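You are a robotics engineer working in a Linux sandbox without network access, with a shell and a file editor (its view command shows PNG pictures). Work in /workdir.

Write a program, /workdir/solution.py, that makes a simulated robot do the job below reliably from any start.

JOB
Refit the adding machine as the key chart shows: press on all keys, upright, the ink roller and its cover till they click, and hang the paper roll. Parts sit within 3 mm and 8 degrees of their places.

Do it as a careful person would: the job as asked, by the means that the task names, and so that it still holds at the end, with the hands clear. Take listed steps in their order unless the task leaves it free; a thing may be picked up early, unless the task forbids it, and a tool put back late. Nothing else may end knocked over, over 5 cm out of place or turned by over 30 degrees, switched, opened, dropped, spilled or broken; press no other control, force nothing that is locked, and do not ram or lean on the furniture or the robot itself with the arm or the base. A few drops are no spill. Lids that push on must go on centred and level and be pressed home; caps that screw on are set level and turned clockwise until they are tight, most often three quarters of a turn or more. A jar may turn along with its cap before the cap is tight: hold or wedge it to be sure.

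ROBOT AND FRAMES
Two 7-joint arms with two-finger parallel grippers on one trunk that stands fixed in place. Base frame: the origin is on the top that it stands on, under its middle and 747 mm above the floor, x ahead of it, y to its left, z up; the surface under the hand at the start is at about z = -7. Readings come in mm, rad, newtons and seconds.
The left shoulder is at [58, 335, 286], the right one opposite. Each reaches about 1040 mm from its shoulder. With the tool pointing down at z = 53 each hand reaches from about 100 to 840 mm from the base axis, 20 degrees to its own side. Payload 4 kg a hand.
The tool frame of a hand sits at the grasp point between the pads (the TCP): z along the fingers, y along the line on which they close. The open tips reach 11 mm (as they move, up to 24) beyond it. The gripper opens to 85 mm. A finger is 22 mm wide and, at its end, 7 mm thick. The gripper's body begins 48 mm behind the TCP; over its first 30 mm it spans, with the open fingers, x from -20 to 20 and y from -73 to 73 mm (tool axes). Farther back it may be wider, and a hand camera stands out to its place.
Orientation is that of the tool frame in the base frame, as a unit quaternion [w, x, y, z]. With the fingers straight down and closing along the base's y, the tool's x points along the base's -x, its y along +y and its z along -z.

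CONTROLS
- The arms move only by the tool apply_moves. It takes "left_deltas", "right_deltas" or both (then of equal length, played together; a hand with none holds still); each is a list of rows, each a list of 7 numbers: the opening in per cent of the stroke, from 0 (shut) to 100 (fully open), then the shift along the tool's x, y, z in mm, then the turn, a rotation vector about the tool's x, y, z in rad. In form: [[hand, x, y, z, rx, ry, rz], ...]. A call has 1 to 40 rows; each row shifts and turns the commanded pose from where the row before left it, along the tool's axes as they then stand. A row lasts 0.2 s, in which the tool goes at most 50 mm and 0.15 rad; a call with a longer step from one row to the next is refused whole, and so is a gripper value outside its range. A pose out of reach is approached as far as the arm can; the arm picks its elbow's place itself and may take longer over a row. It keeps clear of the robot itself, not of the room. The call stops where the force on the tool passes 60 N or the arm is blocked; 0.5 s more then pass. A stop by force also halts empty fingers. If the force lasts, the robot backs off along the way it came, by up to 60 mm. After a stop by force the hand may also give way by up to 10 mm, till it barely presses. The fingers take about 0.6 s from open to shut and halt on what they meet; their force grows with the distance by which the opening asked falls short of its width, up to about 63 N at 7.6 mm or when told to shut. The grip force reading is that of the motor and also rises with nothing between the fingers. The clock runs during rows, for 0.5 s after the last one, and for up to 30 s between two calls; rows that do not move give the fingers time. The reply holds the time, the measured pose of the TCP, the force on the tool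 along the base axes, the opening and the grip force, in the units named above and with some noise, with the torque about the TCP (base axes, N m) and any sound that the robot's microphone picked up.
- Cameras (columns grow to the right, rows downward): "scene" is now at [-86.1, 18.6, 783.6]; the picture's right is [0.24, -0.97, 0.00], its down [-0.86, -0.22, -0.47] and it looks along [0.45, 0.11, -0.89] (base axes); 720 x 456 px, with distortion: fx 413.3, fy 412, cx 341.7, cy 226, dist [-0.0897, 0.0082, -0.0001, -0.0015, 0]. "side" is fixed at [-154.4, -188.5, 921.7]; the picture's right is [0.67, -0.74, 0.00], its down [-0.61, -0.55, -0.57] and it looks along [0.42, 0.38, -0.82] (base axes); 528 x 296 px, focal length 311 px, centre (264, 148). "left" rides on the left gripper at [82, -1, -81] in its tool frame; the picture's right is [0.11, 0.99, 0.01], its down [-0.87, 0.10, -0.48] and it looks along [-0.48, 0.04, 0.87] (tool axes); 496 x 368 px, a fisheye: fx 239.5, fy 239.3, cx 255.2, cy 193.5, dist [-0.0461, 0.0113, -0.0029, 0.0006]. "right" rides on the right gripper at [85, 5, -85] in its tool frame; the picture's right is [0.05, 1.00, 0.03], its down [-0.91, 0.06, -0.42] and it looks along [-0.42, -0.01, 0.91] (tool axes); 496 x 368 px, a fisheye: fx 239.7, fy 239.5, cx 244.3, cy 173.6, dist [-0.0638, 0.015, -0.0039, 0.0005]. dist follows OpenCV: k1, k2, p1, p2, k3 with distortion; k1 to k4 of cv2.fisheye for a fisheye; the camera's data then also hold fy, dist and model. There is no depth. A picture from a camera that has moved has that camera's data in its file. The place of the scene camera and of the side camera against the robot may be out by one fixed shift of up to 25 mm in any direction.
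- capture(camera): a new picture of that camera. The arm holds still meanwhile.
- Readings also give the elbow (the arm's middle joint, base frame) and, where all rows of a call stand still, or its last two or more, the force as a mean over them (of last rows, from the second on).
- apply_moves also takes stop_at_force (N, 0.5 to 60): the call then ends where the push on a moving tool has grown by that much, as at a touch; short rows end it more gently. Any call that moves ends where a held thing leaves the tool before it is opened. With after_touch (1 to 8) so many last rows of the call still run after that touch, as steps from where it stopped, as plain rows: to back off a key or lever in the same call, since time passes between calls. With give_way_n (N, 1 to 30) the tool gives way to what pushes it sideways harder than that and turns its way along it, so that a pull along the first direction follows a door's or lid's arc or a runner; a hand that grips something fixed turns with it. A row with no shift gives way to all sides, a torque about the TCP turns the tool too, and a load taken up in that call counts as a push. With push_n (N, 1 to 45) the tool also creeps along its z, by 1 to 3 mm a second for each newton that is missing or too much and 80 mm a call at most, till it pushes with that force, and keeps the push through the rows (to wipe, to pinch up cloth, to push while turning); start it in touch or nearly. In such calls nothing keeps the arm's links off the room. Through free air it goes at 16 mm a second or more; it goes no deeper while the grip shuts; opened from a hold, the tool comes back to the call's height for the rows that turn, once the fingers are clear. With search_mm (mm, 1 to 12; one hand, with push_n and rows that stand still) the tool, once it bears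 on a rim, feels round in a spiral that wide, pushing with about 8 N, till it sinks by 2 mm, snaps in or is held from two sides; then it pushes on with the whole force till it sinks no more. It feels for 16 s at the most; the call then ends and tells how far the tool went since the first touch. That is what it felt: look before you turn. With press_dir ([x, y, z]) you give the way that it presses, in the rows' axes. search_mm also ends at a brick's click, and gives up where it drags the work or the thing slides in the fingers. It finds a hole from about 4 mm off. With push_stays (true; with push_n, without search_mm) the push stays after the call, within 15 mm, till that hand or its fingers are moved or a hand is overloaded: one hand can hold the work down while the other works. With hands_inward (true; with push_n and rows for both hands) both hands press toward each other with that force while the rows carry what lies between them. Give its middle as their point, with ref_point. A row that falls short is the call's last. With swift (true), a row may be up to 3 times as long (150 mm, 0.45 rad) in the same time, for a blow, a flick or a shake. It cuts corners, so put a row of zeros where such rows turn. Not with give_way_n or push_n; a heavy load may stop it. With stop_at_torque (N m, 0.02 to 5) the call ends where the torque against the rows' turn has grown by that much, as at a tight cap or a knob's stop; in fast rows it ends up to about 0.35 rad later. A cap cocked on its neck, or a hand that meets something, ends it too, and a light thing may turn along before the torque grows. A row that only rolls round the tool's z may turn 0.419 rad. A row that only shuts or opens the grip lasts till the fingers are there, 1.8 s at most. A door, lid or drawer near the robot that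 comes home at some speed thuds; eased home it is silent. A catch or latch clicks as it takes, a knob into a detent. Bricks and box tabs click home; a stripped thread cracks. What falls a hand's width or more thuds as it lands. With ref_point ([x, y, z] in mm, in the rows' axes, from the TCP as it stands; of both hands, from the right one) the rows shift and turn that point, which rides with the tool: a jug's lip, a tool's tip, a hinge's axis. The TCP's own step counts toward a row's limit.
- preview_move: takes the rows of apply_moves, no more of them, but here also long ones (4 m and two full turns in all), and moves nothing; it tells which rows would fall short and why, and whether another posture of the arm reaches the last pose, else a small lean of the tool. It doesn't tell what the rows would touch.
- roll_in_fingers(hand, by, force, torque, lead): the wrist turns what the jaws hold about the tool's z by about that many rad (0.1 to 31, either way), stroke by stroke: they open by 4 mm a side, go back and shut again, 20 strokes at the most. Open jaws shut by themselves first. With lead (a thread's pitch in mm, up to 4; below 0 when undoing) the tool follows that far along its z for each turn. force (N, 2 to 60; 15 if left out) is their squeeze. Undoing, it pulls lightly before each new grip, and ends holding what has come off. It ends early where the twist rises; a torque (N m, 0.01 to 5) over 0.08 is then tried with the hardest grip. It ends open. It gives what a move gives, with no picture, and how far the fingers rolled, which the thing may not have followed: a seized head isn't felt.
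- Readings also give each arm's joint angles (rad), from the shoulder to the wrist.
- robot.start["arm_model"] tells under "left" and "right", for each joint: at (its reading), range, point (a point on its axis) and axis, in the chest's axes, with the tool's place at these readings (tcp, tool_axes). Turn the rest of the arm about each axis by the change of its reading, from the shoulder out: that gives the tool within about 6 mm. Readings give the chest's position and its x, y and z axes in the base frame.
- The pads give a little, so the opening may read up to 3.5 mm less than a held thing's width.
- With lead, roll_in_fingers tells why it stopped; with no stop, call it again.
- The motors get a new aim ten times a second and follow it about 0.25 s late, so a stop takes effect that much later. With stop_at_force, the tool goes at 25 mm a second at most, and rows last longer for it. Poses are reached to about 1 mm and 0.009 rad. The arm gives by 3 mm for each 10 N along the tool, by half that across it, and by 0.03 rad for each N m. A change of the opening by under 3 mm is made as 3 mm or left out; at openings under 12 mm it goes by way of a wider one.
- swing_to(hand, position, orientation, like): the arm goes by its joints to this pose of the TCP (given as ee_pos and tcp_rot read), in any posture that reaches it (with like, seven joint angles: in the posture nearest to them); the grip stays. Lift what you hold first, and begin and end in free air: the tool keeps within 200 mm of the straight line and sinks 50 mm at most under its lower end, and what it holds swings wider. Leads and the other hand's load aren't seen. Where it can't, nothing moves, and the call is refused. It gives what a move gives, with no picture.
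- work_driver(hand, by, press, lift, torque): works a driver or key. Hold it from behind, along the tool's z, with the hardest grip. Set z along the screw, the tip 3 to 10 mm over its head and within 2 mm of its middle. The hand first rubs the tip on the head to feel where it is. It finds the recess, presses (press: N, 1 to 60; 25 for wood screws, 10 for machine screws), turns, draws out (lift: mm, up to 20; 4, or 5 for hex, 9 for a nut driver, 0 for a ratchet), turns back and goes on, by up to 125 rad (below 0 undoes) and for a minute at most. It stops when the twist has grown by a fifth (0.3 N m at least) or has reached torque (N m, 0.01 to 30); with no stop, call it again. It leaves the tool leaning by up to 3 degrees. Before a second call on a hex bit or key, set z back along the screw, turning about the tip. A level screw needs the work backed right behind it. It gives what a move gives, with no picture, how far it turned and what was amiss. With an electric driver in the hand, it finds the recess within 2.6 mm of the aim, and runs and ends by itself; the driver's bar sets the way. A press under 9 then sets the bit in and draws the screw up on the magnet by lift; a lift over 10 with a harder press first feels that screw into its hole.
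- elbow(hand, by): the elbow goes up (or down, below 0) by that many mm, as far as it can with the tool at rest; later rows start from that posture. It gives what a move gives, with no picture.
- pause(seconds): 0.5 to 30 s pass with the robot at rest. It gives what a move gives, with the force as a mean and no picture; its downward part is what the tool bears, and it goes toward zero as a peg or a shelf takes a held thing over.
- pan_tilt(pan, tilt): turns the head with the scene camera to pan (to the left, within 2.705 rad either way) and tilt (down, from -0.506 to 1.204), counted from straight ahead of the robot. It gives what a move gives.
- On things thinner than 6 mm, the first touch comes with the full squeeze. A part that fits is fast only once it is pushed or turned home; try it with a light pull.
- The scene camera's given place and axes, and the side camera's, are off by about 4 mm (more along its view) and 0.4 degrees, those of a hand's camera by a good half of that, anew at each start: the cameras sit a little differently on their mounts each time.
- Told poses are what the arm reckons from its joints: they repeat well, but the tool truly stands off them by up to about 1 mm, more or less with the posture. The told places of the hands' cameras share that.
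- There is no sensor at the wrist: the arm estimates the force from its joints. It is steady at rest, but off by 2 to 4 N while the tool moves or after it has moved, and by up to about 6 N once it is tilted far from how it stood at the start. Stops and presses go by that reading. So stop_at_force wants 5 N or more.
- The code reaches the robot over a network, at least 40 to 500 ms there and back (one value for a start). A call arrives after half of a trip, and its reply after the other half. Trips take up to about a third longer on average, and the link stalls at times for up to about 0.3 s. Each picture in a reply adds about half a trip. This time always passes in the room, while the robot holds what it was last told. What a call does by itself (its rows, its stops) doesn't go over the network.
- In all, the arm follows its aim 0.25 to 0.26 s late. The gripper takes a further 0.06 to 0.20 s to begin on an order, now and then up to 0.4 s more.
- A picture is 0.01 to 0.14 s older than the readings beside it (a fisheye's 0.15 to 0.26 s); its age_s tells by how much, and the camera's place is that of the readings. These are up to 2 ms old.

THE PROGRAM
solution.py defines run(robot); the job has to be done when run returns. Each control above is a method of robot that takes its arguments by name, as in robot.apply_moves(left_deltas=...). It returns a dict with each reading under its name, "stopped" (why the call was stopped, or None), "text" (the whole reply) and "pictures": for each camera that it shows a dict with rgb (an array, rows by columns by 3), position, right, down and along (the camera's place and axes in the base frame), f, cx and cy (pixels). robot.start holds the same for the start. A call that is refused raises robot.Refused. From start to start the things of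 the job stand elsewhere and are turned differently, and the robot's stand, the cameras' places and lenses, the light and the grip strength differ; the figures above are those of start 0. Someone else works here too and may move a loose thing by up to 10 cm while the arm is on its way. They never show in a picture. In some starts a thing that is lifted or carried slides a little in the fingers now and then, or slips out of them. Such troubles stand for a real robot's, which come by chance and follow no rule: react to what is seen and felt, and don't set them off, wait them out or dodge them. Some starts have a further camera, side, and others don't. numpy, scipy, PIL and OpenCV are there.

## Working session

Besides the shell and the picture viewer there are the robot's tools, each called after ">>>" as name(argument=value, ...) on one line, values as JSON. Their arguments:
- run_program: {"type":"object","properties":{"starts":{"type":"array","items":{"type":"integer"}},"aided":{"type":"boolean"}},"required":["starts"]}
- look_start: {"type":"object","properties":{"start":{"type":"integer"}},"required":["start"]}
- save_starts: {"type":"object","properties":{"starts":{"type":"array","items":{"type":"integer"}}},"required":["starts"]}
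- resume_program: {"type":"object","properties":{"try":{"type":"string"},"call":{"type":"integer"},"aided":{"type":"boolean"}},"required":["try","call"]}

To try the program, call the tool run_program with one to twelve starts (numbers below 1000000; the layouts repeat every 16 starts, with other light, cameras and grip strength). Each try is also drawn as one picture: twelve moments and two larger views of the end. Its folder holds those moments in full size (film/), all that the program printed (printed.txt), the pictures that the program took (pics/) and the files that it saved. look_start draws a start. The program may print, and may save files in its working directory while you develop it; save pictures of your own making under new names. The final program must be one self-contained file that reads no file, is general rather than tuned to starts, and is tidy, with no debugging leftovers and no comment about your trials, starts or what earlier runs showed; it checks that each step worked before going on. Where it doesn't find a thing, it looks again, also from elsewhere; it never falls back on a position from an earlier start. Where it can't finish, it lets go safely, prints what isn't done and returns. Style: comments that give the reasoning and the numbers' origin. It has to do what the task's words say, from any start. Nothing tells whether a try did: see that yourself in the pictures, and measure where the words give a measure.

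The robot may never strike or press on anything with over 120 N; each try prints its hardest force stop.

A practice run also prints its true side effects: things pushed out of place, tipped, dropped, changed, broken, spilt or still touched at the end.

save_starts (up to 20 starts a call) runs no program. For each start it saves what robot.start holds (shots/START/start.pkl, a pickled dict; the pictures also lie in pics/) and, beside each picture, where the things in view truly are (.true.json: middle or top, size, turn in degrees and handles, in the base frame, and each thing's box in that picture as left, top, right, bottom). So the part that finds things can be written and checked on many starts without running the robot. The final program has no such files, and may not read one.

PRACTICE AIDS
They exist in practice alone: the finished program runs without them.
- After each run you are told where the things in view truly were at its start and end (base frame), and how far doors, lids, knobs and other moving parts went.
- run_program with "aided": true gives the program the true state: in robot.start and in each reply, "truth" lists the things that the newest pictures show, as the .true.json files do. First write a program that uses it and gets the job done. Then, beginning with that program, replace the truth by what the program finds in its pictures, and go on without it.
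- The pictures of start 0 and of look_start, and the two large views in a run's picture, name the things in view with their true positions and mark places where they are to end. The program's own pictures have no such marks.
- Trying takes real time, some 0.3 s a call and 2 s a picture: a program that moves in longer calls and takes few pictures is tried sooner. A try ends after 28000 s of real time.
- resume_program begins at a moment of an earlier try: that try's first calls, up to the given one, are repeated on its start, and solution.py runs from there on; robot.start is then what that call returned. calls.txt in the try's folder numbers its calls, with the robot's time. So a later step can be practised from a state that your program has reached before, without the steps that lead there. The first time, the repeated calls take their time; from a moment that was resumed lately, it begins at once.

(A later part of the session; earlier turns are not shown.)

```bash
cd /workdir && ls runs | tail -5 && ls runs/008_start0 && wc -l src/*.py && cat src/i_job.py
```

```text
007_start3
007_start6
007_start9
008_start0
008_start2
calls.txt
film
film.png
log.txt
pics
printed.txt
solution.py
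views.pkl
  151 src/a_base.py
  155 src/b_arm.py
  160 src/c_edges.py
  177 src/d_machine.py
  176 src/e_fit.py
  240 src/f_parts.py
   54 src/g_chart.py
  126 src/h_desk.py
  491 src/i_job.py
 1730 total


# ----------------------------------------------------------------------------
# The job
# ----------------------------------------------------------------------------
Handling = collections.namedtuple("Handling", "depth squeeze entry")
Grasp = collections.namedtuple("Grasp", "cost tool width opening direct")
# depth: how far the fingertips go below the part's frame. squeeze: how much narrower than the part the jaws
# are told to be. entry: how far above its seat the part first meets its stem, peg or fork.
# The gaps between keys are narrower than a finger. So a key is held only by its top 4.5 mm, which lets it
# onto its stem by 2.5 mm before the fingertips land on its neighbours.
KEY_HANDLING = Handling(4.5, 6.0, 7.0)
HANDLING = {"ink roller": Handling(9.0, 4.0, 9.0), "cover": Handling(14.0, 3.5, 25.0),
            "paper roll": Handling(6.0, 3.0, 17.0)}
CRUISE = 140.0      # the TCP's height over the desk at which a held part clears the forks by 15 mm
ROLLS = np.arange(-2.8, 2.81, 0.4)


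def handling(part):
    return HANDLING.get(part.name, KEY_HANDLING)


def holds(part, lean=0.0):
    """The four ways to take a part from above: the tool's pose in the part's frame, and the width held."""
    depth = handling(part).depth if not lean or part.size[2] > 20 else 5.5
    for quarter in range(4):
        width = part.size[1 - quarter % 2]
        if width < 53 and not (isinstance(part, Roll) and quarter % 2):
            axes = turn(Z * quarter * math.pi / 2) @ FINGERS_DOWN @ turn(Y * lean)
            yield pose(-Z * depth, axes) @ pose(-Z * tip_reach(width)), width


class Job:
    def __init__(self, robot):
        self.robot = robot
        self.left, self.right = self.arms = [Arm(robot, side) for side in ("left", "right")]
        self.arm = None         # the one at work; the other is parked
        self.desk = self.machine = None
        self.layout, self.parts, self.sightings, self.failures = {}, {}, [], []
        self.load = None        # the part in the hand and the width by which it is held

    # --- Moving about ---

    def park(self, arm):
        side = np.sign(arm.shoulder[1])
        if abs(arm.joints[2]) > 0.4:
            now = arm.polar(arm.tool, arm.joints)
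            arm.unfold(arm.from_polar([now[0], 330, 380, 0, 0, np.clip(now[5], -2.6, 2.6)]))
        arm.move(arm.route(arm.from_polar([0.5 * side, 270, 330, 0, 0, -0.8 * side]), 330))

    def use(self, arm):
        if arm is not self.arm:
            if self.arm:
                self.park(self.arm)
            self.arm = arm

    def travel(self, goal, height=CRUISE, tolerance=4.0):
        """Takes the hand to a pose by way of a height over the desk, or higher if something is in the way."""
        arm, desk = self.arm, self.desk
        if arm.posture(goal) is None:
            raise Setback(f"a pose is out of the {arm.side} arm's reach")
        gap = max(arm.gap, arm.opening)
        least = min(6, desk.room(arm.tool, gap) - 1, desk.room(goal, gap) - 1)
        for level in (height, height + 60, height + 140, height + 220):
            route = arm.route(goal, desk.level + level)
            if min(desk.room(tool, gap) for tool in route) >= least:
                break
        if not arm.move(route):
            raise Setback(arm.reply["stopped"])
        arm.reach(goal, tolerance)

    def is_cramped(self, tool):
        """Whether the hand comes so near the arm's own foot that the robot may refuse the pose."""
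        return min(norm((point - self.arm.shoulder)[:2]) for point in place(tool, [[0, 0, 0], [85, 0, -85]])) < 200

    def allowed(self, poses):
        return not self.is_cramped(poses[-1]) or self.arm.can_follow(
            self.arm.route(poses[0], self.desk.level + CRUISE) + poses[1:])

    def look_at(self, spot, distance, ahead=0.0, roll=None):
        """A view of a spot from a distance above it. With ahead, the spot lies that far toward the fingers."""
        arm, desk = self.arm, self.desk
        roll = arm.sense * arm.joints[6] if roll is None else roll
        outward, options = turn(Z * heading(spot - arm.shoulder)), []
        for angle, lean, extra in itertools.product([roll, *ROLLS], np.arange(0, 0.75, 0.15), (0, 25, 50, 90)):
            axes = outward @ turn(Y * lean) @ turn(Z * angle) @ FINGERS_DOWN
            tool = pose(spot - axes @ (arm.mount[:3, 3] * [1, 0, 1] + [-ahead, 0, distance + extra]), axes)
            options.append((0.3 * abs(angle - roll) + 4 * lean + extra / 50, tool))
        for _, tool in sorted(options, key=lambda option: option[0]):
            # The fingertips stay above everything that lies about, wherever that may have been moved.
            high = place(tool, hand_points(round(arm.opening))[0])[:, 2].min() > desk.level + 62
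            if high and arm.posture(tool) is not None and desk.room(tool, arm.opening) > 8 and self.allowed([tool]):
                self.travel(tool, 0 if gap_between(arm.tool, tool)[0] < 120 else CRUISE)
                return arm.look()
        raise Setback(f"the {arm.side} hand finds no place to look from")

    # --- Finding things ---

    def overview(self):
        """Finds the machine and reads the chart with the head's camera."""
        for pan, tilt in ((0.15, 1.05), (0.35, 0.95), (-0.1, 0.95), (0.15, 0.8)):
            self.robot.pan_tilt(pan=pan, tilt=tilt)
            self.robot.pause(seconds=0.5)
            view = View(self.robot.capture(camera="scene")["pictures"]["scene"])
            score, machine = spot(Machine, view, X * 330, 300, np.arange(0, 360, 5) * DEG, [1.0], 4.0)
            _, chart = spot(Chart, view, np.array([540, 150, 0]), 200, np.arange(-115, -64, 5) * DEG, (0.92, 1, 1.08), 4.0)
            chart.settle(view, 0.0)
            self.layout, legible = chart.read(view)
            log("overview", score, legible, machine.frame[:3, 3])  #DEV
            if score > 0.33 and legible > 0.75:
                self.machine, self.desk = machine, Desk(machine, chart, self.arms)
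                return
        raise Setback("the machine and its chart were not found")

    def calibrate(self):
        """Measures the machine and the working hand's camera."""
        arm, machine = self.arm, self.machine
        side, before = np.sign(arm.shoulder[1]), machine.frame[:3, 3]
        finger_views = []
        for roll in (-0.6 * side, 0.3 * side):      # there the fingers show against wood
            self.travel(arm.from_polar([-0.15 * side, 330, 170, 0, 0, roll]))
            finger_views.append(arm.look())
        # Two heights at one roll give the scale; the other rolls tell how the camera is turned.
        middle = place(machine.frame, [0, -20, STEM_TOP])
        views = [self.look_at(middle, distance, 55, roll * side)
                 for distance, roll in ((200, 0.8), (200, -0.8), (160, -2.4), (330, -2.4))]
        arm.mount = calibrate(machine, views, finger_views)
        arm.tints = machine.tints(views)
        log("calibrated", arm.side, machine.frame[:3, 3], heading(machine.frame[:3, 0]) / DEG, machine.scale * 267, arm.mount[:3, 3] - arm.told_mount[:3, 3], *arm.tints, len(calibrate.debug[0]), [(e.agreeing(e.view.tool), e.sought) for e in calibrate.debug[1]])  #DEV
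        # The head's camera is off by one shift, for the chart as for the machine.
        self.desk.chart.frame = shifted(self.desk.chart.frame, machine.frame[:3, 3] - before)
        self.parts = self.parts or catalogue(machine.scale)
        for view in (*finger_views, *views[:3]):
            view.tints = arm.tints
            self.desk.note(view)

    def loose_parts(self):
        """The parts of every kind of which one is still to be fitted."""
        kinds = {kind(part) for part in self.parts.values() if part not in self.machine.fitted}
        return [part for part in self.parts.values() if kind(part) in kinds]

    def scan(self, view, middle, radius):
        """Enters a view in the map, and returns the parts that it shows on the desk round a point."""
        self.desk.note(view)
        blockers = [*self.desk.solids(), *self.machine.part_boxes()]
        return spot_parts(view, self.loose_parts(), np.array([*middle[:2], self.desk.level + 4]), radius, blockers)

    def search(self, spot, roll=None):
        view = self.look_at(np.array([*spot[:2], self.desk.level]), 260, 65, roll)
        self.sightings = distinct(self.sightings + self.scan(view, spot, 190))

    def survey(self, turned=0.0):
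        """Looks over the working arm's half of the desk, in two rings round its foot."""
        arm = self.arm
        side = np.sign(arm.shoulder[1])
        arm.opening = STROKE
        for bearing, radius in ((-1.0, 300), (-0.45, 370), (0.05, 380), (0.4, 390), (0.7, 220), (1.2, 110), (-0.4, 140)):
            spot = arm.shoulder + radius * turn(Z * side * bearing)[:, 0]
            try:
                self.search(spot, -side * (2.4 - turned))
            except Setback as setback:
                print(f"One look was left out: {setback}.")
            self.desk.find_walls()
        log("survey", [(s.part.name, round(float(s.score), 2), *s.spot[:2].round().tolist()) for s in self.sightings], [w.distance(np.array([300, 0, 100])) for w in self.desk.walls])  #DEV

    def follow_machine(self, view, blockers=()):
        """Corrects the machine's pose by a view. Tells whether it was seen where it was expected."""
        before = self.machine.frame
        agreeing, sought = self.machine.track(view, blockers)
        log("  track", agreeing, sought, self.machine.frame[:3, 3] - before[:3, 3], gap_between(before, self.machine.frame)[1] / DEG)  #DEV
        if agreeing < max(25, 0.6 * sought):
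            self.machine.frame = before
            return False
        return True

    # --- Planning ---

    def seats(self, part):
        """The poses in the machine's frame at which a part sits right."""
        scale = self.machine.scale
        if part.glyph:
            column, row = self.layout[part.name]
            middle, ways = [(column - 2) * PITCH, -row * PITCH, STEM_TOP + 8], {"0": 2, "point": 4}.get(part.name, 1)
        else:
            middle, ways = {"ink roller": [0, 96, 68.4], "cover": [0, 96, 74], "paper roll": [0, 159.5, 68.2]}[part.name], 2
        spins = np.arange(-0.6, 0.61, 0.15) if isinstance(part, Roll) else [0]
        return [pose(scale * np.array(middle), turn(Z * 2 * math.pi * way / ways) @ turn(X * spin))
                for way in range(ways) for spin in spins]

    def best_seat(self, arm, part, hold, width):
        """The cost and the seat at which an arm best puts a part that it holds in this way, or None."""
        others = [other.box(self.machine.frame @ seat) for other, seat in self.machine.fitted.items()
                  if other.name == "cover"]
        options = []
        for seat in self.seats(part):
            tool = self.machine.frame @ seat @ hold
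            # The machine may yet shift a little, so the pose has to be in reach with some to spare.
            outward = 4 * unit((tool[:3, 3] - arm.shoulder) * [1, 1, 0])
            if all(arm.posture(shifted(tool, shift)) is not None for shift in (outward, -outward, 70 * Z)):
                room = self.desk.room(shifted(tool, 2 * Z), width + 5, boxes=others)
                if room > -4:
                    options.append((0.3 * max(0, 4 - room) + norm(tool[:2, 2]), seat))
        return min(options, key=lambda option: option[0], default=None)

    def can_fit(self, arm, part):
        return any(self.best_seat(arm, part, hold, width) for hold, width in holds(part))

    def arm_for(self, sighting):
        """Each arm keeps 250 mm clear of the other's side, where that one is parked."""
        def cost(arm):
            radius = norm((sighting.spot - arm.shoulder)[:2])
            strays = abs(sighting.spot[1] - arm.shoulder[1]) > 560 or radius > 640
            return strays, not self.can_fit(arm, sighting.part), radius < 250, radius
        return min(self.arms, key=cost)

    def plan(self, sighting, eye):
        """The ways to pick a part up, the best first."""
        arm, part = self.arm, sighting.part
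        relief = self.desk.relief(part.box(sighting.frame).grown(2.5), eye)
        grasps = []
        for lean, play in itertools.product((0, -0.25, 0.25, -0.45, 0.45, -0.6, 0.6, -0.72, 0.72), (9, 5)):
            for hold, width in holds(part, lean):
                tool = sighting.frame @ hold
                joints = arm.posture(tool)
                if joints is None or arm.posture(tool @ pose(-40 * Z)) is None:
                    continue
                room = min(self.desk.room(tool @ pose(-back * Z), width + play, relief) for back in (0, 20))
                seat = None if lean and part.glyph else self.best_seat(arm, part, hold, width)
                cost = (max(0, 4 - room) ** 2 / 3 + (9 - play) / 4 + width / 30 + 4 * abs(lean) + 2 * abs(tool[2, 1])
                        + 0.2 * abs(joints[6] - arm.joints[6]) + (seat[0] if seat else 5))
                cost += 4 * sum(gap_between(tool, tried)[0] < 15 and gap_between(tool, tried)[1] < 0.2
                                for tried in self.failed_grasps)
                grasps.append(Grasp(cost, tool, width, width + play, bool(seat)))
        return sorted(grasps, key=lambda grasp: grasp.cost)

    failed_grasps = []

    # --- Picking up ---

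    def inspect(self, sighting):
        """Measures what lies at a sighting from two close views. Returns the result and the views."""
        arm, desk = self.arm, self.desk
        size = sighting.part.size
        arm.opening = STROKE
        top = self.look_at(sighting.spot, desk.level + 160 - sighting.spot[2], 8 + 0.3 * size.max())
        self.sightings.remove(sighting)
        near = [seen for seen in self.scan(top, sighting.spot, 25) if kind(seen.part) == kind(sighting.part)]
        if not near:
            raise Missing(f"the {sighting.part.name} is not where it was seen")
        seen = min(near, key=lambda other: norm(other.spot - sighting.spot))
        for shift, rise in itertools.product(([70, 0, 0], [30, 70, 0], [30, -70, 0], [40, 0, 0]), (0, 25, 50)):
            tool = shifted(arm.tool @ pose(shift), rise * Z)
            tool[2, 3] = max(tool[2, 3], arm.tool[2, 3])
            if arm.posture(tool) is not None and desk.room(tool, STROKE) > 6 and self.allowed([tool]):
                break
        else:
            raise Setback(f"the {seen.part.name} cannot be seen from a second side")
        self.travel(tool, 0)
        views = [top, arm.look()]
        desk.note(views[1])
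        seen = measure(seen, self.parts.values(), views, desk.solids())
        log("seen", seen.part.name, seen.score, seen.spot - Z * desk.level, heading(seen.frame[:3, 0]) / DEG, "tilt", math.acos(min(1, seen.frame[2, 2])) / DEG, measure.debug[:2])  #DEV
        if seen.score < 0.8:
            raise Missing(f"the {seen.part.name} did not show in both views")
        return seen, views

    def pick(self, seen, views):
        """Picks a part up. Returns the grasp, and the tool's pose in the part's frame."""
        arm, part = self.arm, seen.part
        grasp = next((grasp for grasp in self.plan(seen, views[0].eye)[:12]
                      if self.allowed([grasp.tool @ pose(-40 * Z), grasp.tool])), None)
        if grasp is None or grasp.cost > 12 + 12 * self.failed_at(seen.spot):
            raise Setback(f"there is no room yet to grip the {part.name}")
        log("grasp", grasp.cost, grasp.width, grasp.opening, grasp.direct, arm.polar(grasp.tool, arm.posture(grasp.tool)))  #DEV
        self.failed_grasps.append(grasp.tool)
        arm.opening = grasp.opening
        clear = handling(part).depth + (part.size[2] / 2 if isinstance(part, Roll) else 0) + 6
        self.travel(grasp.tool @ pose(-(clear + 40) * Z), arm.tool[2, 3] - self.desk.level + 13)
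        if arm.feel(grasp.tool @ pose(-clear * Z), step=5):
            raise Setback(f"the hand met something above the {part.name}")
        arm.rest()
        if likeness(part, seen.frame, arm.look()) < 0.75:
            raise Missing(f"the {part.name} has been moved")
        if arm.feel(grasp.tool):
            raise Setback(f"the hand met something beside the {part.name}")
        arm.rest()
        arm.reach(grasp.tool, 0.5)
        hold = inverse(seen.frame) @ arm.tool
        log("  at grasp", (inverse(grasp.tool) @ arm.tool)[:3, 3])  #DEV
        arm.grip(grasp.width - handling(part).squeeze)
        log("  gap", arm.gap, grasp.width, arm.reply[arm.side + "_gripper_force"], arm.force)  #DEV
        if not max(arm.opening + 0.5, grasp.width - 3.5) < arm.gap < grasp.width + 2:
            raise Missing(f"the fingers did not close on the {part.name}")
        self.load = (part, grasp.width)
        # The pads centre the part between them and square it up.
        lies = inverse(hold)
        ideal = inverse(grasp.tool) @ seen.frame
        hold = inverse(pose(lies[:3, 3] * [1, 0, 1], ideal[:3, :3]))
        if not arm.move([shifted(arm.tool, 30 * unit(Z + seen.frame[:3, 2]))], step=10, still=0):
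            raise Setback(arm.reply["stopped"])
        return grasp, hold

    def check_hold(self, view, hold):
        """Measures how the part now sits between the pads, since it may have slid."""
        part, width = self.load
        if self.arm.gap < max(self.arm.opening + 0.5, width - 3.5):
            raise Setback(f"the {part.name} slipped out")
        frame = view.tool @ inverse(hold)
        across = np.abs(hold[:3, 1]).round()
        found, _ = fit_part(part, [Patch(view, part.corners(frame), 5)], frame, [*(2 * (1 - across)), *(0.15 * across)])
        log("  hold", (found[:3, 3] - frame[:3, 3]) @ view.tool[:3, :3], turn_of(found[:3, :3] @ frame[:3, :3].T) @ view.tool[:3, 1] / DEG, likeness(part, frame, view), likeness(part, found, view), self.arm.gap)  #DEV
        distance, angle = gap_between(found, frame)
        if distance < 2 and angle < 0.12:
            return hold
        raise Setback(f"the {part.name} slid in the fingers")

    # --- Putting down ---

    def release(self):
        """Opens the fingers a little and draws them back off the part."""
        (part, width), self.load = self.load, None
        self.arm.grip(width + 5)
        back = handling(part).depth + (part.size[2] / 2 if isinstance(part, Roll) else 0) + 10
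        self.arm.move([self.arm.tool @ pose(-back * Z)], step=10)

    def set_down(self, hold):
        """Sets the held part flat on a free spot, from which an arm that can fit it takes it straight from above."""
        arm, desk, (part, width) = self.arm, self.desk, self.load
        taker = arm if self.can_fit(arm, part) else next(other for other in self.arms if other is not arm)
        for _ in range(3):
            spots = desk.free_spots(part.size.max() / 2 + 26)
            for user in (arm, taker):
                radii = norm((spots - user.shoulder)[:, :2])
                spots = spots[(radii > 275) & (radii < 560) & (np.abs(spots[:, 1] - user.shoulder[1]) < 540)]
            spots = spots[np.argsort(norm(spots - arm.tool[:3, 3]) + norm(spots - self.machine.frame[:3, 3]))]
            height = part.size[2] / (2 if isinstance(part, Roll) else 1)
            facing = heading((arm.tool @ inverse(hold))[:3, 0])
            frames = (pose(spot + Z * height, turn(Z * (facing + angle))) for spot in spots[::3]
                      for angle in sorted(ROLLS, key=abs))
            relief = desk.relief()
            frame = next((frame for frame in frames if arm.posture(frame @ hold) is not None
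                          and arm.posture(shifted(frame @ hold, 60 * Z)) is not None
                          and desk.room(frame @ hold, width + 5, relief) > 8 and not self.is_cramped(frame @ hold)), None)
            if frame is None:
                break
            self.travel(shifted(frame @ hold, 60 * Z))
            view = arm.look()
            desk.seen_from[norm((desk.grid - frame[:3, 3])[..., :2]) < 60] = np.inf
            desk.note(view, [part.box(view.tool @ inverse(hold)).grown(6)])
            if norm((desk.free_spots(part.size.max() / 2 + 12) - frame[:3, 3])[:, :2]).min(initial=99) > 8:
                continue
            arm.reach(shifted(frame @ hold, 22 * Z))
            if not arm.feel(shifted(frame @ hold, -8 * Z), 6):
                raise Setback(f"the {part.name} did not come down on the desk")
            arm.rest()
            log("set down", part.name, (arm.tool @ inverse(hold))[:3, 3] - frame[:3, 3], frame[:3, 3], arm.force)  #DEV
            self.sightings.append(Sighting(1.0, part, arm.tool @ inverse(hold)))
            desk.cells[norm((desk.grid - frame[:3, 3])[..., :2]) < 0.7 * part.size.max()] = desk.TAKEN
            self.release()
            return
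        raise Setback(f"there is no free spot for the {part.name}")

    def fit(self, hold):
        """Brings the held part to its seat and presses it home."""
        arm, machine, (part, width) = self.arm, self.machine, self.load
        _, seat = self.best_seat(arm, part, hold, width)
        entry = handling(part).entry

        def above(height):
            return machine.frame @ shifted(seat, Z * height) @ hold

        low = min(part.size[2], 28) + 5
        for height in (max(low + 25, CRUISE - (seat @ hold)[2, 3]), low):
            self.travel(above(height), CRUISE if height > low else 0)
            view = arm.look()
            hold = self.check_hold(view, hold)
            if not self.follow_machine(view, [part.box(view.tool @ inverse(hold)).grown(2)]):
                raise Setback("the machine is not where it was")
        arm.reach(above(entry + 3), 0.4)
        log("  aim", arm.tool[:3, 3] - above(entry + 3)[:3, 3], arm.force)  #DEV
        clicks = arm.clicks
        touched = arm.feel(above(-10), 6 if isinstance(part, Roll) else 10, step=2)
        arm.rest()
        proud = arm.tool[2, 3] - above(0)[2, 3]
        log("  landed", touched, arm.tool[:3, 3] - above(0)[:3, 3], arm.force, arm.clicks - clicks, arm.gap)  #DEV
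        if not touched or (part.glyph and proud > entry - 1.3):
            raise Setback(f"the {part.name} did not go onto its seat")
        self.release()
        if not isinstance(part, Roll):
            self.press(part, seat, proud, clicks)
        machine.fitted[part] = seat

    def press(self, part, seat, proud, clicks):
        """Presses a part with the shut fingertips, harder each time, till it clicks."""
        arm = self.arm
        arm.grip(0)
        axes = turn(swing_between(arm.tool[:3, 2], -Z)) @ arm.tool[:3, :3]
        home = pose((self.machine.frame @ seat)[:3, 3] + Z * tip_reach(0), axes)
        arm.reach(shifted(home, Z * (proud + 4)), 1.0)
        for force in (15, 28, 40, 50):      # the fits take up to 42 N
            arm.feel(shifted(home, -Z * (6 + force / 2.5)), force, step=2)
            log("  press", force, arm.tool[:3, 3] - home[:3, 3], arm.force, arm.clicks - clicks, str(arm.reply["stopped"])[:60])  #DEV
            if arm.clicks > clicks:
                break
        arm.move([shifted(home, 25 * Z)], step=15, still=0)
        if arm.clicks == clicks:
            raise Setback(f"the {part.name} did not click")

    # --- The whole ---

    def failed_at(self, spot):
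        return sum(norm((spot - other)[:2]) < 15 for other in self.failures)

    def fetch(self, sighting):
        self.use(self.arm_for(sighting))
        seen = hold = None
        try:
            seen, views = self.inspect(sighting)
            if seen.part in self.machine.fitted:
                raise Setback(f"a second key reads as the {seen.part.name}")
            grasp, hold = self.pick(seen, views)
            seen = None
            (self.fit if grasp.direct else self.set_down)(hold)
        except Setback as setback:
            print(f"Trying again: {setback}.")
            log("SETBACK", setback, self.arm.tool[:3, 3], self.arm.gap, self.arm.reply["text"][:300])  #DEV
            self.failures.append(sighting.spot)
            arm, where = self.arm, self.arm.tool[:3, 3]
            if self.load and arm.gap < max(arm.opening + 0.5, self.load[1] - 3.5):
                self.load = None
            if not self.load and arm.opening < arm.gap:
                arm.grip(arm.gap + 6)
            arm.move([shifted(arm.tool, Z * max(0, self.desk.level + CRUISE - where[2]))], step=20)
            if self.load:
                self.set_down(hold)
            elif isinstance(setback, Missing):
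                if sighting.score > 0.8:
                    arm.opening = STROKE
                    self.search(sighting.spot)
            elif hold is not None:
                arm.opening = STROKE
                self.search(where)
            else:
                self.sightings = distinct([*self.sightings, seen or sighting])

    def fit_all(self, parts):
        """Fits some parts in any order. Tells whether all of them are on."""
        surveys = 0
        for _ in range(4 * len(parts) + 10):
            wanted = [part for part in parts if part not in self.machine.fitted]
            if not wanted:
                return True
            options = [sighting for sighting in self.sightings if kind(sighting.part) in map(kind, wanted)
                       and self.failed_at(sighting.spot) < (4 if sighting.score > 0.8 else 1)]
            if options:
                self.fetch(min(options, key=lambda s: (s.score < 0.8, self.failed_at(s.spot) // 2, s.part not in wanted,
                                                       self.arm_for(s) is not self.arm, self.failed_at(s.spot), -s.score)))
            elif surveys < 1:
                surveys += 1
                for arm in sorted(self.arms, key=lambda arm: arm is not self.arm):
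                    self.use(arm)
                    self.survey(0.8 * surveys)
            else:
                break
        return False

    def run(self):
        for arm in self.arms:
            self.park(arm)
        self.overview()
        for arm in (self.right, self.left):
            self.use(arm)
            self.calibrate()
            self.survey()
        keys = [part for part in self.parts.values() if part.glyph]
        for parts in (keys, *([self.parts[name]] for name in HANDLING)):
            self.fit_all(parts)
        self.arm.opening = STROKE
        for roll in (2.4, 0.8):
            self.look_at(place(self.machine.frame, [0, 30, STEM_TOP]), 230, 60, roll)
        self.park(self.arm)
        print("Not done:", [name for name, part in self.parts.items() if part not in self.machine.fitted])


def run(robot):
    robot = dev_start(robot)  #DEV
    job = Job(robot)
    try:
        job.run()
    finally:
        dev_end(job)  #DEV
```

```bash
cd /workdir && cat src/a_base.py src/b_arm.py devtail.py build.sh
```

```text
import collections
import functools
import itertools
import math

import cv2
import numpy as np
from numpy.lib.stride_tricks import sliding_window_view
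from scipy.ndimage import gaussian_filter1d, map_coordinates
from scipy.optimize import least_squares, linear_sum_assignment
from scipy.spatial.transform import Rotation

# ----------------------------------------------------------------------------
# Geometry. Lengths are in mm, angles in rad, poses are 4 x 4 matrices.
# ----------------------------------------------------------------------------
X, Y, Z = np.eye(3)
DEG = math.pi / 180
FINGERS_DOWN = np.diag([1.0, -1.0, -1.0])   # tool axes: camera toward +x, fingers down


def turn(vector):
    return cv2.Rodrigues(np.asarray(vector, float))[0]


def turn_of(matrix):
    return Rotation.from_matrix(matrix).as_rotvec()


def pose(position=(0, 0, 0), rotation=np.eye(3)):
    result = np.eye(4)
    result[:3, :3], result[:3, 3] = rotation, position
    return result


def inverse(frame):
    return pose(-frame[:3, :3].T @ frame[:3, 3], frame[:3, :3].T)


def place(frame, points):
    """Points given in a frame, expressed in that frame's parent."""
    return np.asarray(points, float) @ frame[:3, :3].T + frame[:3, 3]


def shifted(frame, shift):
    return pose(frame[:3, 3] + shift, frame[:3, :3])


def norm(vectors):
    return np.linalg.norm(vectors, axis=-1)


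def unit(vectors):
    return vectors / (norm(vectors)[..., None] + 1e-12)


def wrap(angle):
    return (angle + math.pi) % (2 * math.pi) - math.pi


def heading(vector):
    return math.atan2(vector[1], vector[0])


def angle_about(axis, start, end):
    return math.atan2(np.cross(start, end) @ axis, start @ end)


def swing_between(start, end):
    """The shortest rotation vector that takes one unit vector to another."""
    axis = np.cross(start, end)
    if norm(axis) < 1e-6 and start @ end < 0:
        return math.pi * unit(np.cross(start, [1.0, 0.3, 0.1]))
    return unit(axis) * math.atan2(norm(axis), start @ end)


def gap_between(a, b):
    """Distance and angle between two poses."""
    return norm(a[:3, 3] - b[:3, 3]), norm(turn_of(a[:3, :3].T @ b[:3, :3]))


class Setback(Exception):
    """A step did not work; the caller may look again and retry."""


class Missing(Setback):
    """A part is not where it was expected."""


# ----------------------------------------------------------------------------
# Pictures
# ----------------------------------------------------------------------------
class View:
    """One picture with its lens and the pose of its camera."""

    def __init__(self, picture):
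        self.rgb = np.asarray(picture["rgb"], np.float32)
        axes = np.column_stack([picture["right"], picture["down"], picture["along"]])
        self.camera = pose(picture["position"], Rotation.from_matrix(axes).as_matrix())
        self.focal = np.array([picture["f"], picture.get("fy", picture["f"])])
        self.centre = np.array([picture["cx"], picture["cy"]])
        self.dist = np.array(picture.get("dist", np.zeros(5)), float)
        self.fisheye = picture.get("model") == "fisheye"
        self.tool = self.gap = self.tints = None    # of the hand that carries the camera

    @property
    def eye(self):
        return self.camera[:3, 3]

    def project(self, points):
        q = (np.asarray(points, float) - self.eye) @ self.camera[:3, :3]
        k = self.dist
        if self.fisheye:
            r = np.hypot(q[..., 0], q[..., 1]) + 1e-9
            angle = np.arctan2(r, q[..., 2])
            flat = q[..., :2] * (angle * self._stretch(angle) / r)[..., None]
        else:
            x, y = np.moveaxis(np.clip(q[..., :2] / np.maximum(q[..., 2:], 1), -1.5, 1.5), -1, 0)
            r2 = x * x + y * y
            gain = 1 + r2 * (k[0] + r2 * (k[1] + r2 * k[4]))
            flat = np.stack([x * gain + 2 * k[2] * x * y + k[3] * (r2 + 2 * x * x),
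                             y * gain + 2 * k[3] * x * y + k[2] * (r2 + 2 * y * y)], -1)
        return flat * self.focal + self.centre

    def _stretch(self, angle):
        a2, k = angle * angle, self.dist
        return 1 + a2 * (k[0] + a2 * (k[1] + a2 * (k[2] + a2 * k[3])))

    def rays(self, pixels):
        flat = (np.asarray(pixels, float) - self.centre) / self.focal
        if self.fisheye:
            angle = radius = norm(flat)[..., None] + 1e-9
            for _ in range(7):
                angle = radius / self._stretch(angle)
            q = np.concatenate([flat * np.sin(angle) / radius, np.cos(angle)], -1)
        else:
            flat = cv2.undistortPoints(flat.reshape(-1, 1, 2), np.eye(3), self.dist).reshape(flat.shape)
            q = unit(np.concatenate([flat, np.ones_like(flat[..., :1])], -1))
        return q @ self.camera[:3, :3].T

    def sample(self, points):
        """The colours seen at an array (rows, columns, 3) of points."""
        pixels = self.project(points).astype(np.float32)
        return cv2.remap(self.rgb, pixels[..., 0], pixels[..., 1], cv2.INTER_CUBIC,
                         borderMode=cv2.BORDER_REPLICATE)


def plane_grid(frame, width, height, step):
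    """Points of a frame's x-y plane, laid out as a picture with x right and y up."""
    across = (np.arange(width) - (width - 1) / 2) * step
    up = ((height - 1) / 2 - np.arange(height)) * step
    return frame[:3, 3] + across[None, :, None] * frame[:3, 0] + up[:, None, None] * frame[:3, 1]


# ----------------------------------------------------------------------------
# Arms
# ----------------------------------------------------------------------------
STROKE = 85.0
TOUCH = 8.0     # N; the force reading wanders by up to 4 N while the tool moves


class Arm:
    """One arm with its gripper and hand camera."""

    def __init__(self, robot, side):
        self.robot, self.side = robot, side
        self.reply = robot.start
        model = robot.start["arm_model"][side]
        joints = np.array(model["point"]) + robot.start["chest position"]
        self.shoulder = np.array([joints[0, 0], joints[0, 1], joints[1, 2]])
        self.upper, self.fore = norm(joints[3] - joints[1]), norm(joints[5] - joints[3])
        self.hand = norm(np.array(model["tcp"]) - model["point"][5])
        self.sense = np.sign(model["axis"][0][2])   # the arms count their twists oppositely
        self.limits = np.array(model["range"])[:, 1]
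        self.opening = STROKE
        self.clicks = 0
        self.told_mount = inverse(self.tool) @ View(self._picture()).camera
        self.mount = self.told_mount
        self.tints = None       # see Machine.tints; known once the camera is calibrated

    @property
    def tool(self):
        w, x, y, z = self.reply[self.side + "_tcp_rot"]
        return pose(self.reply[self.side + "_ee_pos"], Rotation.from_quat([x, y, z, w]).as_matrix())

    @property
    def force(self):
        return np.array(self.reply[self.side + "_contact_force"])

    @property
    def gap(self):
        return self.reply[self.side + "_finger_gap"]

    @property
    def joints(self):
        return np.array(self.reply[self.side + "_joint angles"])

    def _picture(self):
        return self.robot.capture(camera=self.side)["pictures"][self.side]

    def _take(self, reply):
        self.reply = reply
        self.clicks += any(sound in str(reply.get("heard")) for sound in ("snap", "click"))

    def rest(self, seconds=0.5):
        self._take(self.robot.pause(seconds=seconds))

    def look(self):
        view = View(self._picture())
        view.tool, view.gap, view.tints = view.camera @ inverse(self.told_mount), self.gap, self.tints
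        view.camera = view.tool @ self.mount
        return view

    def posture(self, tool):
        """The joint angles for a tool pose with the elbow straight up, or None if it is out of reach."""
        reach = tool[:3, 3] - self.hand * tool[:3, 2] - self.shoulder
        length = norm(reach)
        bend = (length ** 2 - self.upper ** 2 - self.fore ** 2) / (2 * self.upper * self.fore)
        if not math.cos(self.limits[3] - 0.02) < bend < math.cos(0.35) or norm(reach[:2]) < 150:
            return None
        normal = turn(Z * heading(reach)) @ Y
        lift = math.acos((self.upper + self.fore * bend) / length)
        upper = turn(-normal * lift) @ unit(reach)
        fore = unit(reach - self.upper * upper)
        hinge = unit(np.cross(fore, tool[:3, 2]))
        angles = np.array([self.sense * heading(reach), angle_about(normal, Z, upper), 0, math.acos(bend),
                           -self.sense * angle_about(fore, normal, hinge), angle_about(hinge, fore, tool[:3, 2]),
                           -self.sense * angle_about(tool[:3, 2], -hinge, tool[:3, 1])])
        return angles if np.all(np.abs(angles[4:]) < self.limits[4:] - 0.2) else None

    def polar(self, tool, joints):
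        """Bearing, radius, height, lean (two numbers) and roll of a pose, as seen from the shoulder.

        The roll is 0 with the camera outward, and is counted the way that the last joint has to turn.
        """
        offset = tool[:3, 3] - self.shoulder
        rotation = turn(-Z * heading(offset)) @ tool[:3, :3]
        lean = swing_between(-Z, rotation[:, 2])
        twist = self.sense * joints[6]
        roll = twist + wrap(heading(turn(-lean) @ rotation[:, 0]) - twist)
        return np.array([heading(offset), norm(offset[:2]), tool[2, 3], lean[0], lean[1], roll])

    def from_polar(self, values):
        bearing, radius, height, lean_x, lean_y, roll = values
        outward = turn(Z * bearing)
        position = self.shoulder * [1, 1, 0] + radius * outward[:, 0] + height * Z
        return pose(position, outward @ turn([lean_x, lean_y, 0]) @ turn(Z * roll) @ FINGERS_DOWN)

    def route(self, goal, height):
        """Poses that lead up to a height, round the shoulder and down to a goal."""
        start, end = self.polar(self.tool, self.joints), self.polar(goal, self.posture(goal))
        start[2], end[2] = max(height, start[2]), max(height, end[2])
        change = end - start
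        length = math.hypot(change[0] * max(start[1], end[1]), change[1], change[2])
        count = max(1, math.ceil(max(length / 42, (abs(change[0] + change[5]) + norm(change[3:5])) / 0.135)))
        return [self.from_polar(start + change * k / count) for k in range(count + 1)] + [goal]

    def rows(self, poses, step=45.0):
        """Rows for apply_moves through some poses. They count from the measured pose, so errors do not add up."""
        rows, at = [], self.tool
        for goal in poses:
            shift, rotation = goal[:3, 3] - at[:3, 3], turn_of(at[:3, :3].T @ goal[:3, :3])
            count = max(1, math.ceil(max(norm(shift) / step, norm(rotation) / 0.14)))
            for index in range(count):
                axes = at[:3, :3] @ turn(rotation * index / count)
                rows.append([100 * self.opening / STROKE, *(shift @ axes / count), *(rotation / count)])
            at = goal
        return [[float(value) for value in row] for row in rows]

    def move(self, poses, step=45.0, still=2, **options):
        """Goes through some poses and stands still for some rows. Tells whether it got there without a stop."""
        rows = self.rows(list(poses) + [poses[-1]] * still, step)
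        for first in range(0, len(rows), 40):
            self._take(self.robot.apply_moves(**{self.side + "_deltas": rows[first:first + 40]}, **options))
            if self.reply["stopped"]:
                return False
        return True

    def can_follow(self, poses):
        """Asks the robot, which also knows where the arm would meet its own body."""
        rows = self.rows(poses[::-1][::math.ceil(len(poses) / 12)][::-1], 1000)
        return len(rows) > 40 or "every row" in self.robot.preview_move(**{self.side + "_deltas": rows})["text"]

    def reach(self, goal, tolerance=2.0):
        """Moves straight to a pose through free air, and corrects what the motors leave over."""
        for _ in range(4):
            distance, angle = gap_between(self.tool, goal)
            if distance < tolerance and angle < max(0.012, tolerance / 100):
                return
            if not self.move([goal]):
                raise Setback(self.reply["stopped"])
        if gap_between(self.tool, goal)[0] > tolerance + 1.5 or gap_between(self.tool, goal)[1] > 0.05:
            raise Setback(f"the {self.side} arm fell short of a pose")

    def feel(self, goal, force=TOUCH, step=3.0):
        """Moves slowly toward a pose. Tells whether it met something on the way."""
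        return not self.move([goal], step, still=0, stop_at_force=force)

    def grip(self, opening):
        self.opening = float(np.clip(opening, 0, STROKE))
        self.move([self.tool], still=1)

    def unfold(self, goal):
        """Swings to a pose in the posture with the elbow up, which later moves then keep."""
        x, y, z, w = Rotation.from_matrix(goal[:3, :3]).as_quat().tolist()
        self._take(self.robot.swing_to(hand=self.side, position=goal[:3, 3].tolist(), orientation=[w, x, y, z],
                                       like=self.posture(goal).tolist()))


import pickle, time, traceback
_S = dict(pics=0, calls=0, clock=0, views=[], file=None, t0=0, q3=0, ey=0)
def _f(a):
    if isinstance(a,(float,np.floating)): return '%.2f'%a
    if isinstance(a,np.ndarray): return np.array2string(a,precision=2,suppress_small=True,max_line_width=200)
    return str(a)
def log(*a):
    if _S['file']: print('%d c%d p%d'%(_S['clock'],_S['calls'],_S['pics']),*map(_f,a),file=_S['file'],flush=True)
    else: print(*map(_f,a))
class _R:
    def __init__(s,r): s.r=r; s.start=r.start; s.Refused=r.Refused
    def __getattr__(s,n):
        def call(**k):
            _S['calls']+=1; r=getattr(s.r,n)(**k); _S['clock']=r.get('clock',_S['clock'])
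            if n=='capture': _S['pics']+=1
            if n=='preview_move' and 'every row' not in r['text']: log('   preview',r['text'][:200])
            if n=='swing_to': log('   swing',r['left_joint angles'],r['right_joint angles'],r['stopped'])
            if r.get('heard') and r['heard']!='snap': log('   HEARD',r['heard'])
            if r.get('stopped') and ('stop_at_force' not in k or 'push' not in r['stopped']): log('   STOP',r['stopped'])
            for a in('left','right'):
                if a+'_elbow' in r and _S['pics']>2: _S['q3']=max(_S['q3'],abs(r[a+'_joint angles'][2])); _S['ey']=max(_S['ey'],r[a+'_elbow'][1])
            return r
        return call
def dev_start(robot):
    _S['file']=open('log.txt','w'); _S['t0']=time.time(); look=Arm.look; init=Job.__init__
    def jinit(s,r): _S['job']=s; init(s,r)
    def logged(s):
        v=look(s); d=dict(v.__dict__); d['rgb']=v.rgb.astype(np.uint8); m=_S['job'].machine
        d.update(n=_S['pics'],side=s.side,mframe=m.frame,mscale=m.scale,fitted={p.name:f for p,f in m.fitted.items()}); _S['views'].append(d); return v
    Arm.look=logged; Job.__init__=jinit
    return _R(robot)
def dev_end(job):
    log('END real %.0f cpu %.0f'%(time.time()-_S['t0'],time.process_time()),'q3',_S['q3'],'elbow y',_S['ey'],'missing',[n for n,p in job.parts.items() if p not in job.machine.fitted])
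    d=job.desk
    pickle.dump(dict(views=_S['views'],chart=d and (d.chart.frame,d.chart.scale),cells=d and d.cells),open('views.pkl','wb'))
#!/bin/sh
# ./build.sh dev | final
cd /workdir
if [ "$1" = final ]; then cat src/*.py | grep -v '#DEV' > solution.py; else cat src/*.py devtail.py > solution.py; fi
python -c "import solution" && wc -l solution.py
```

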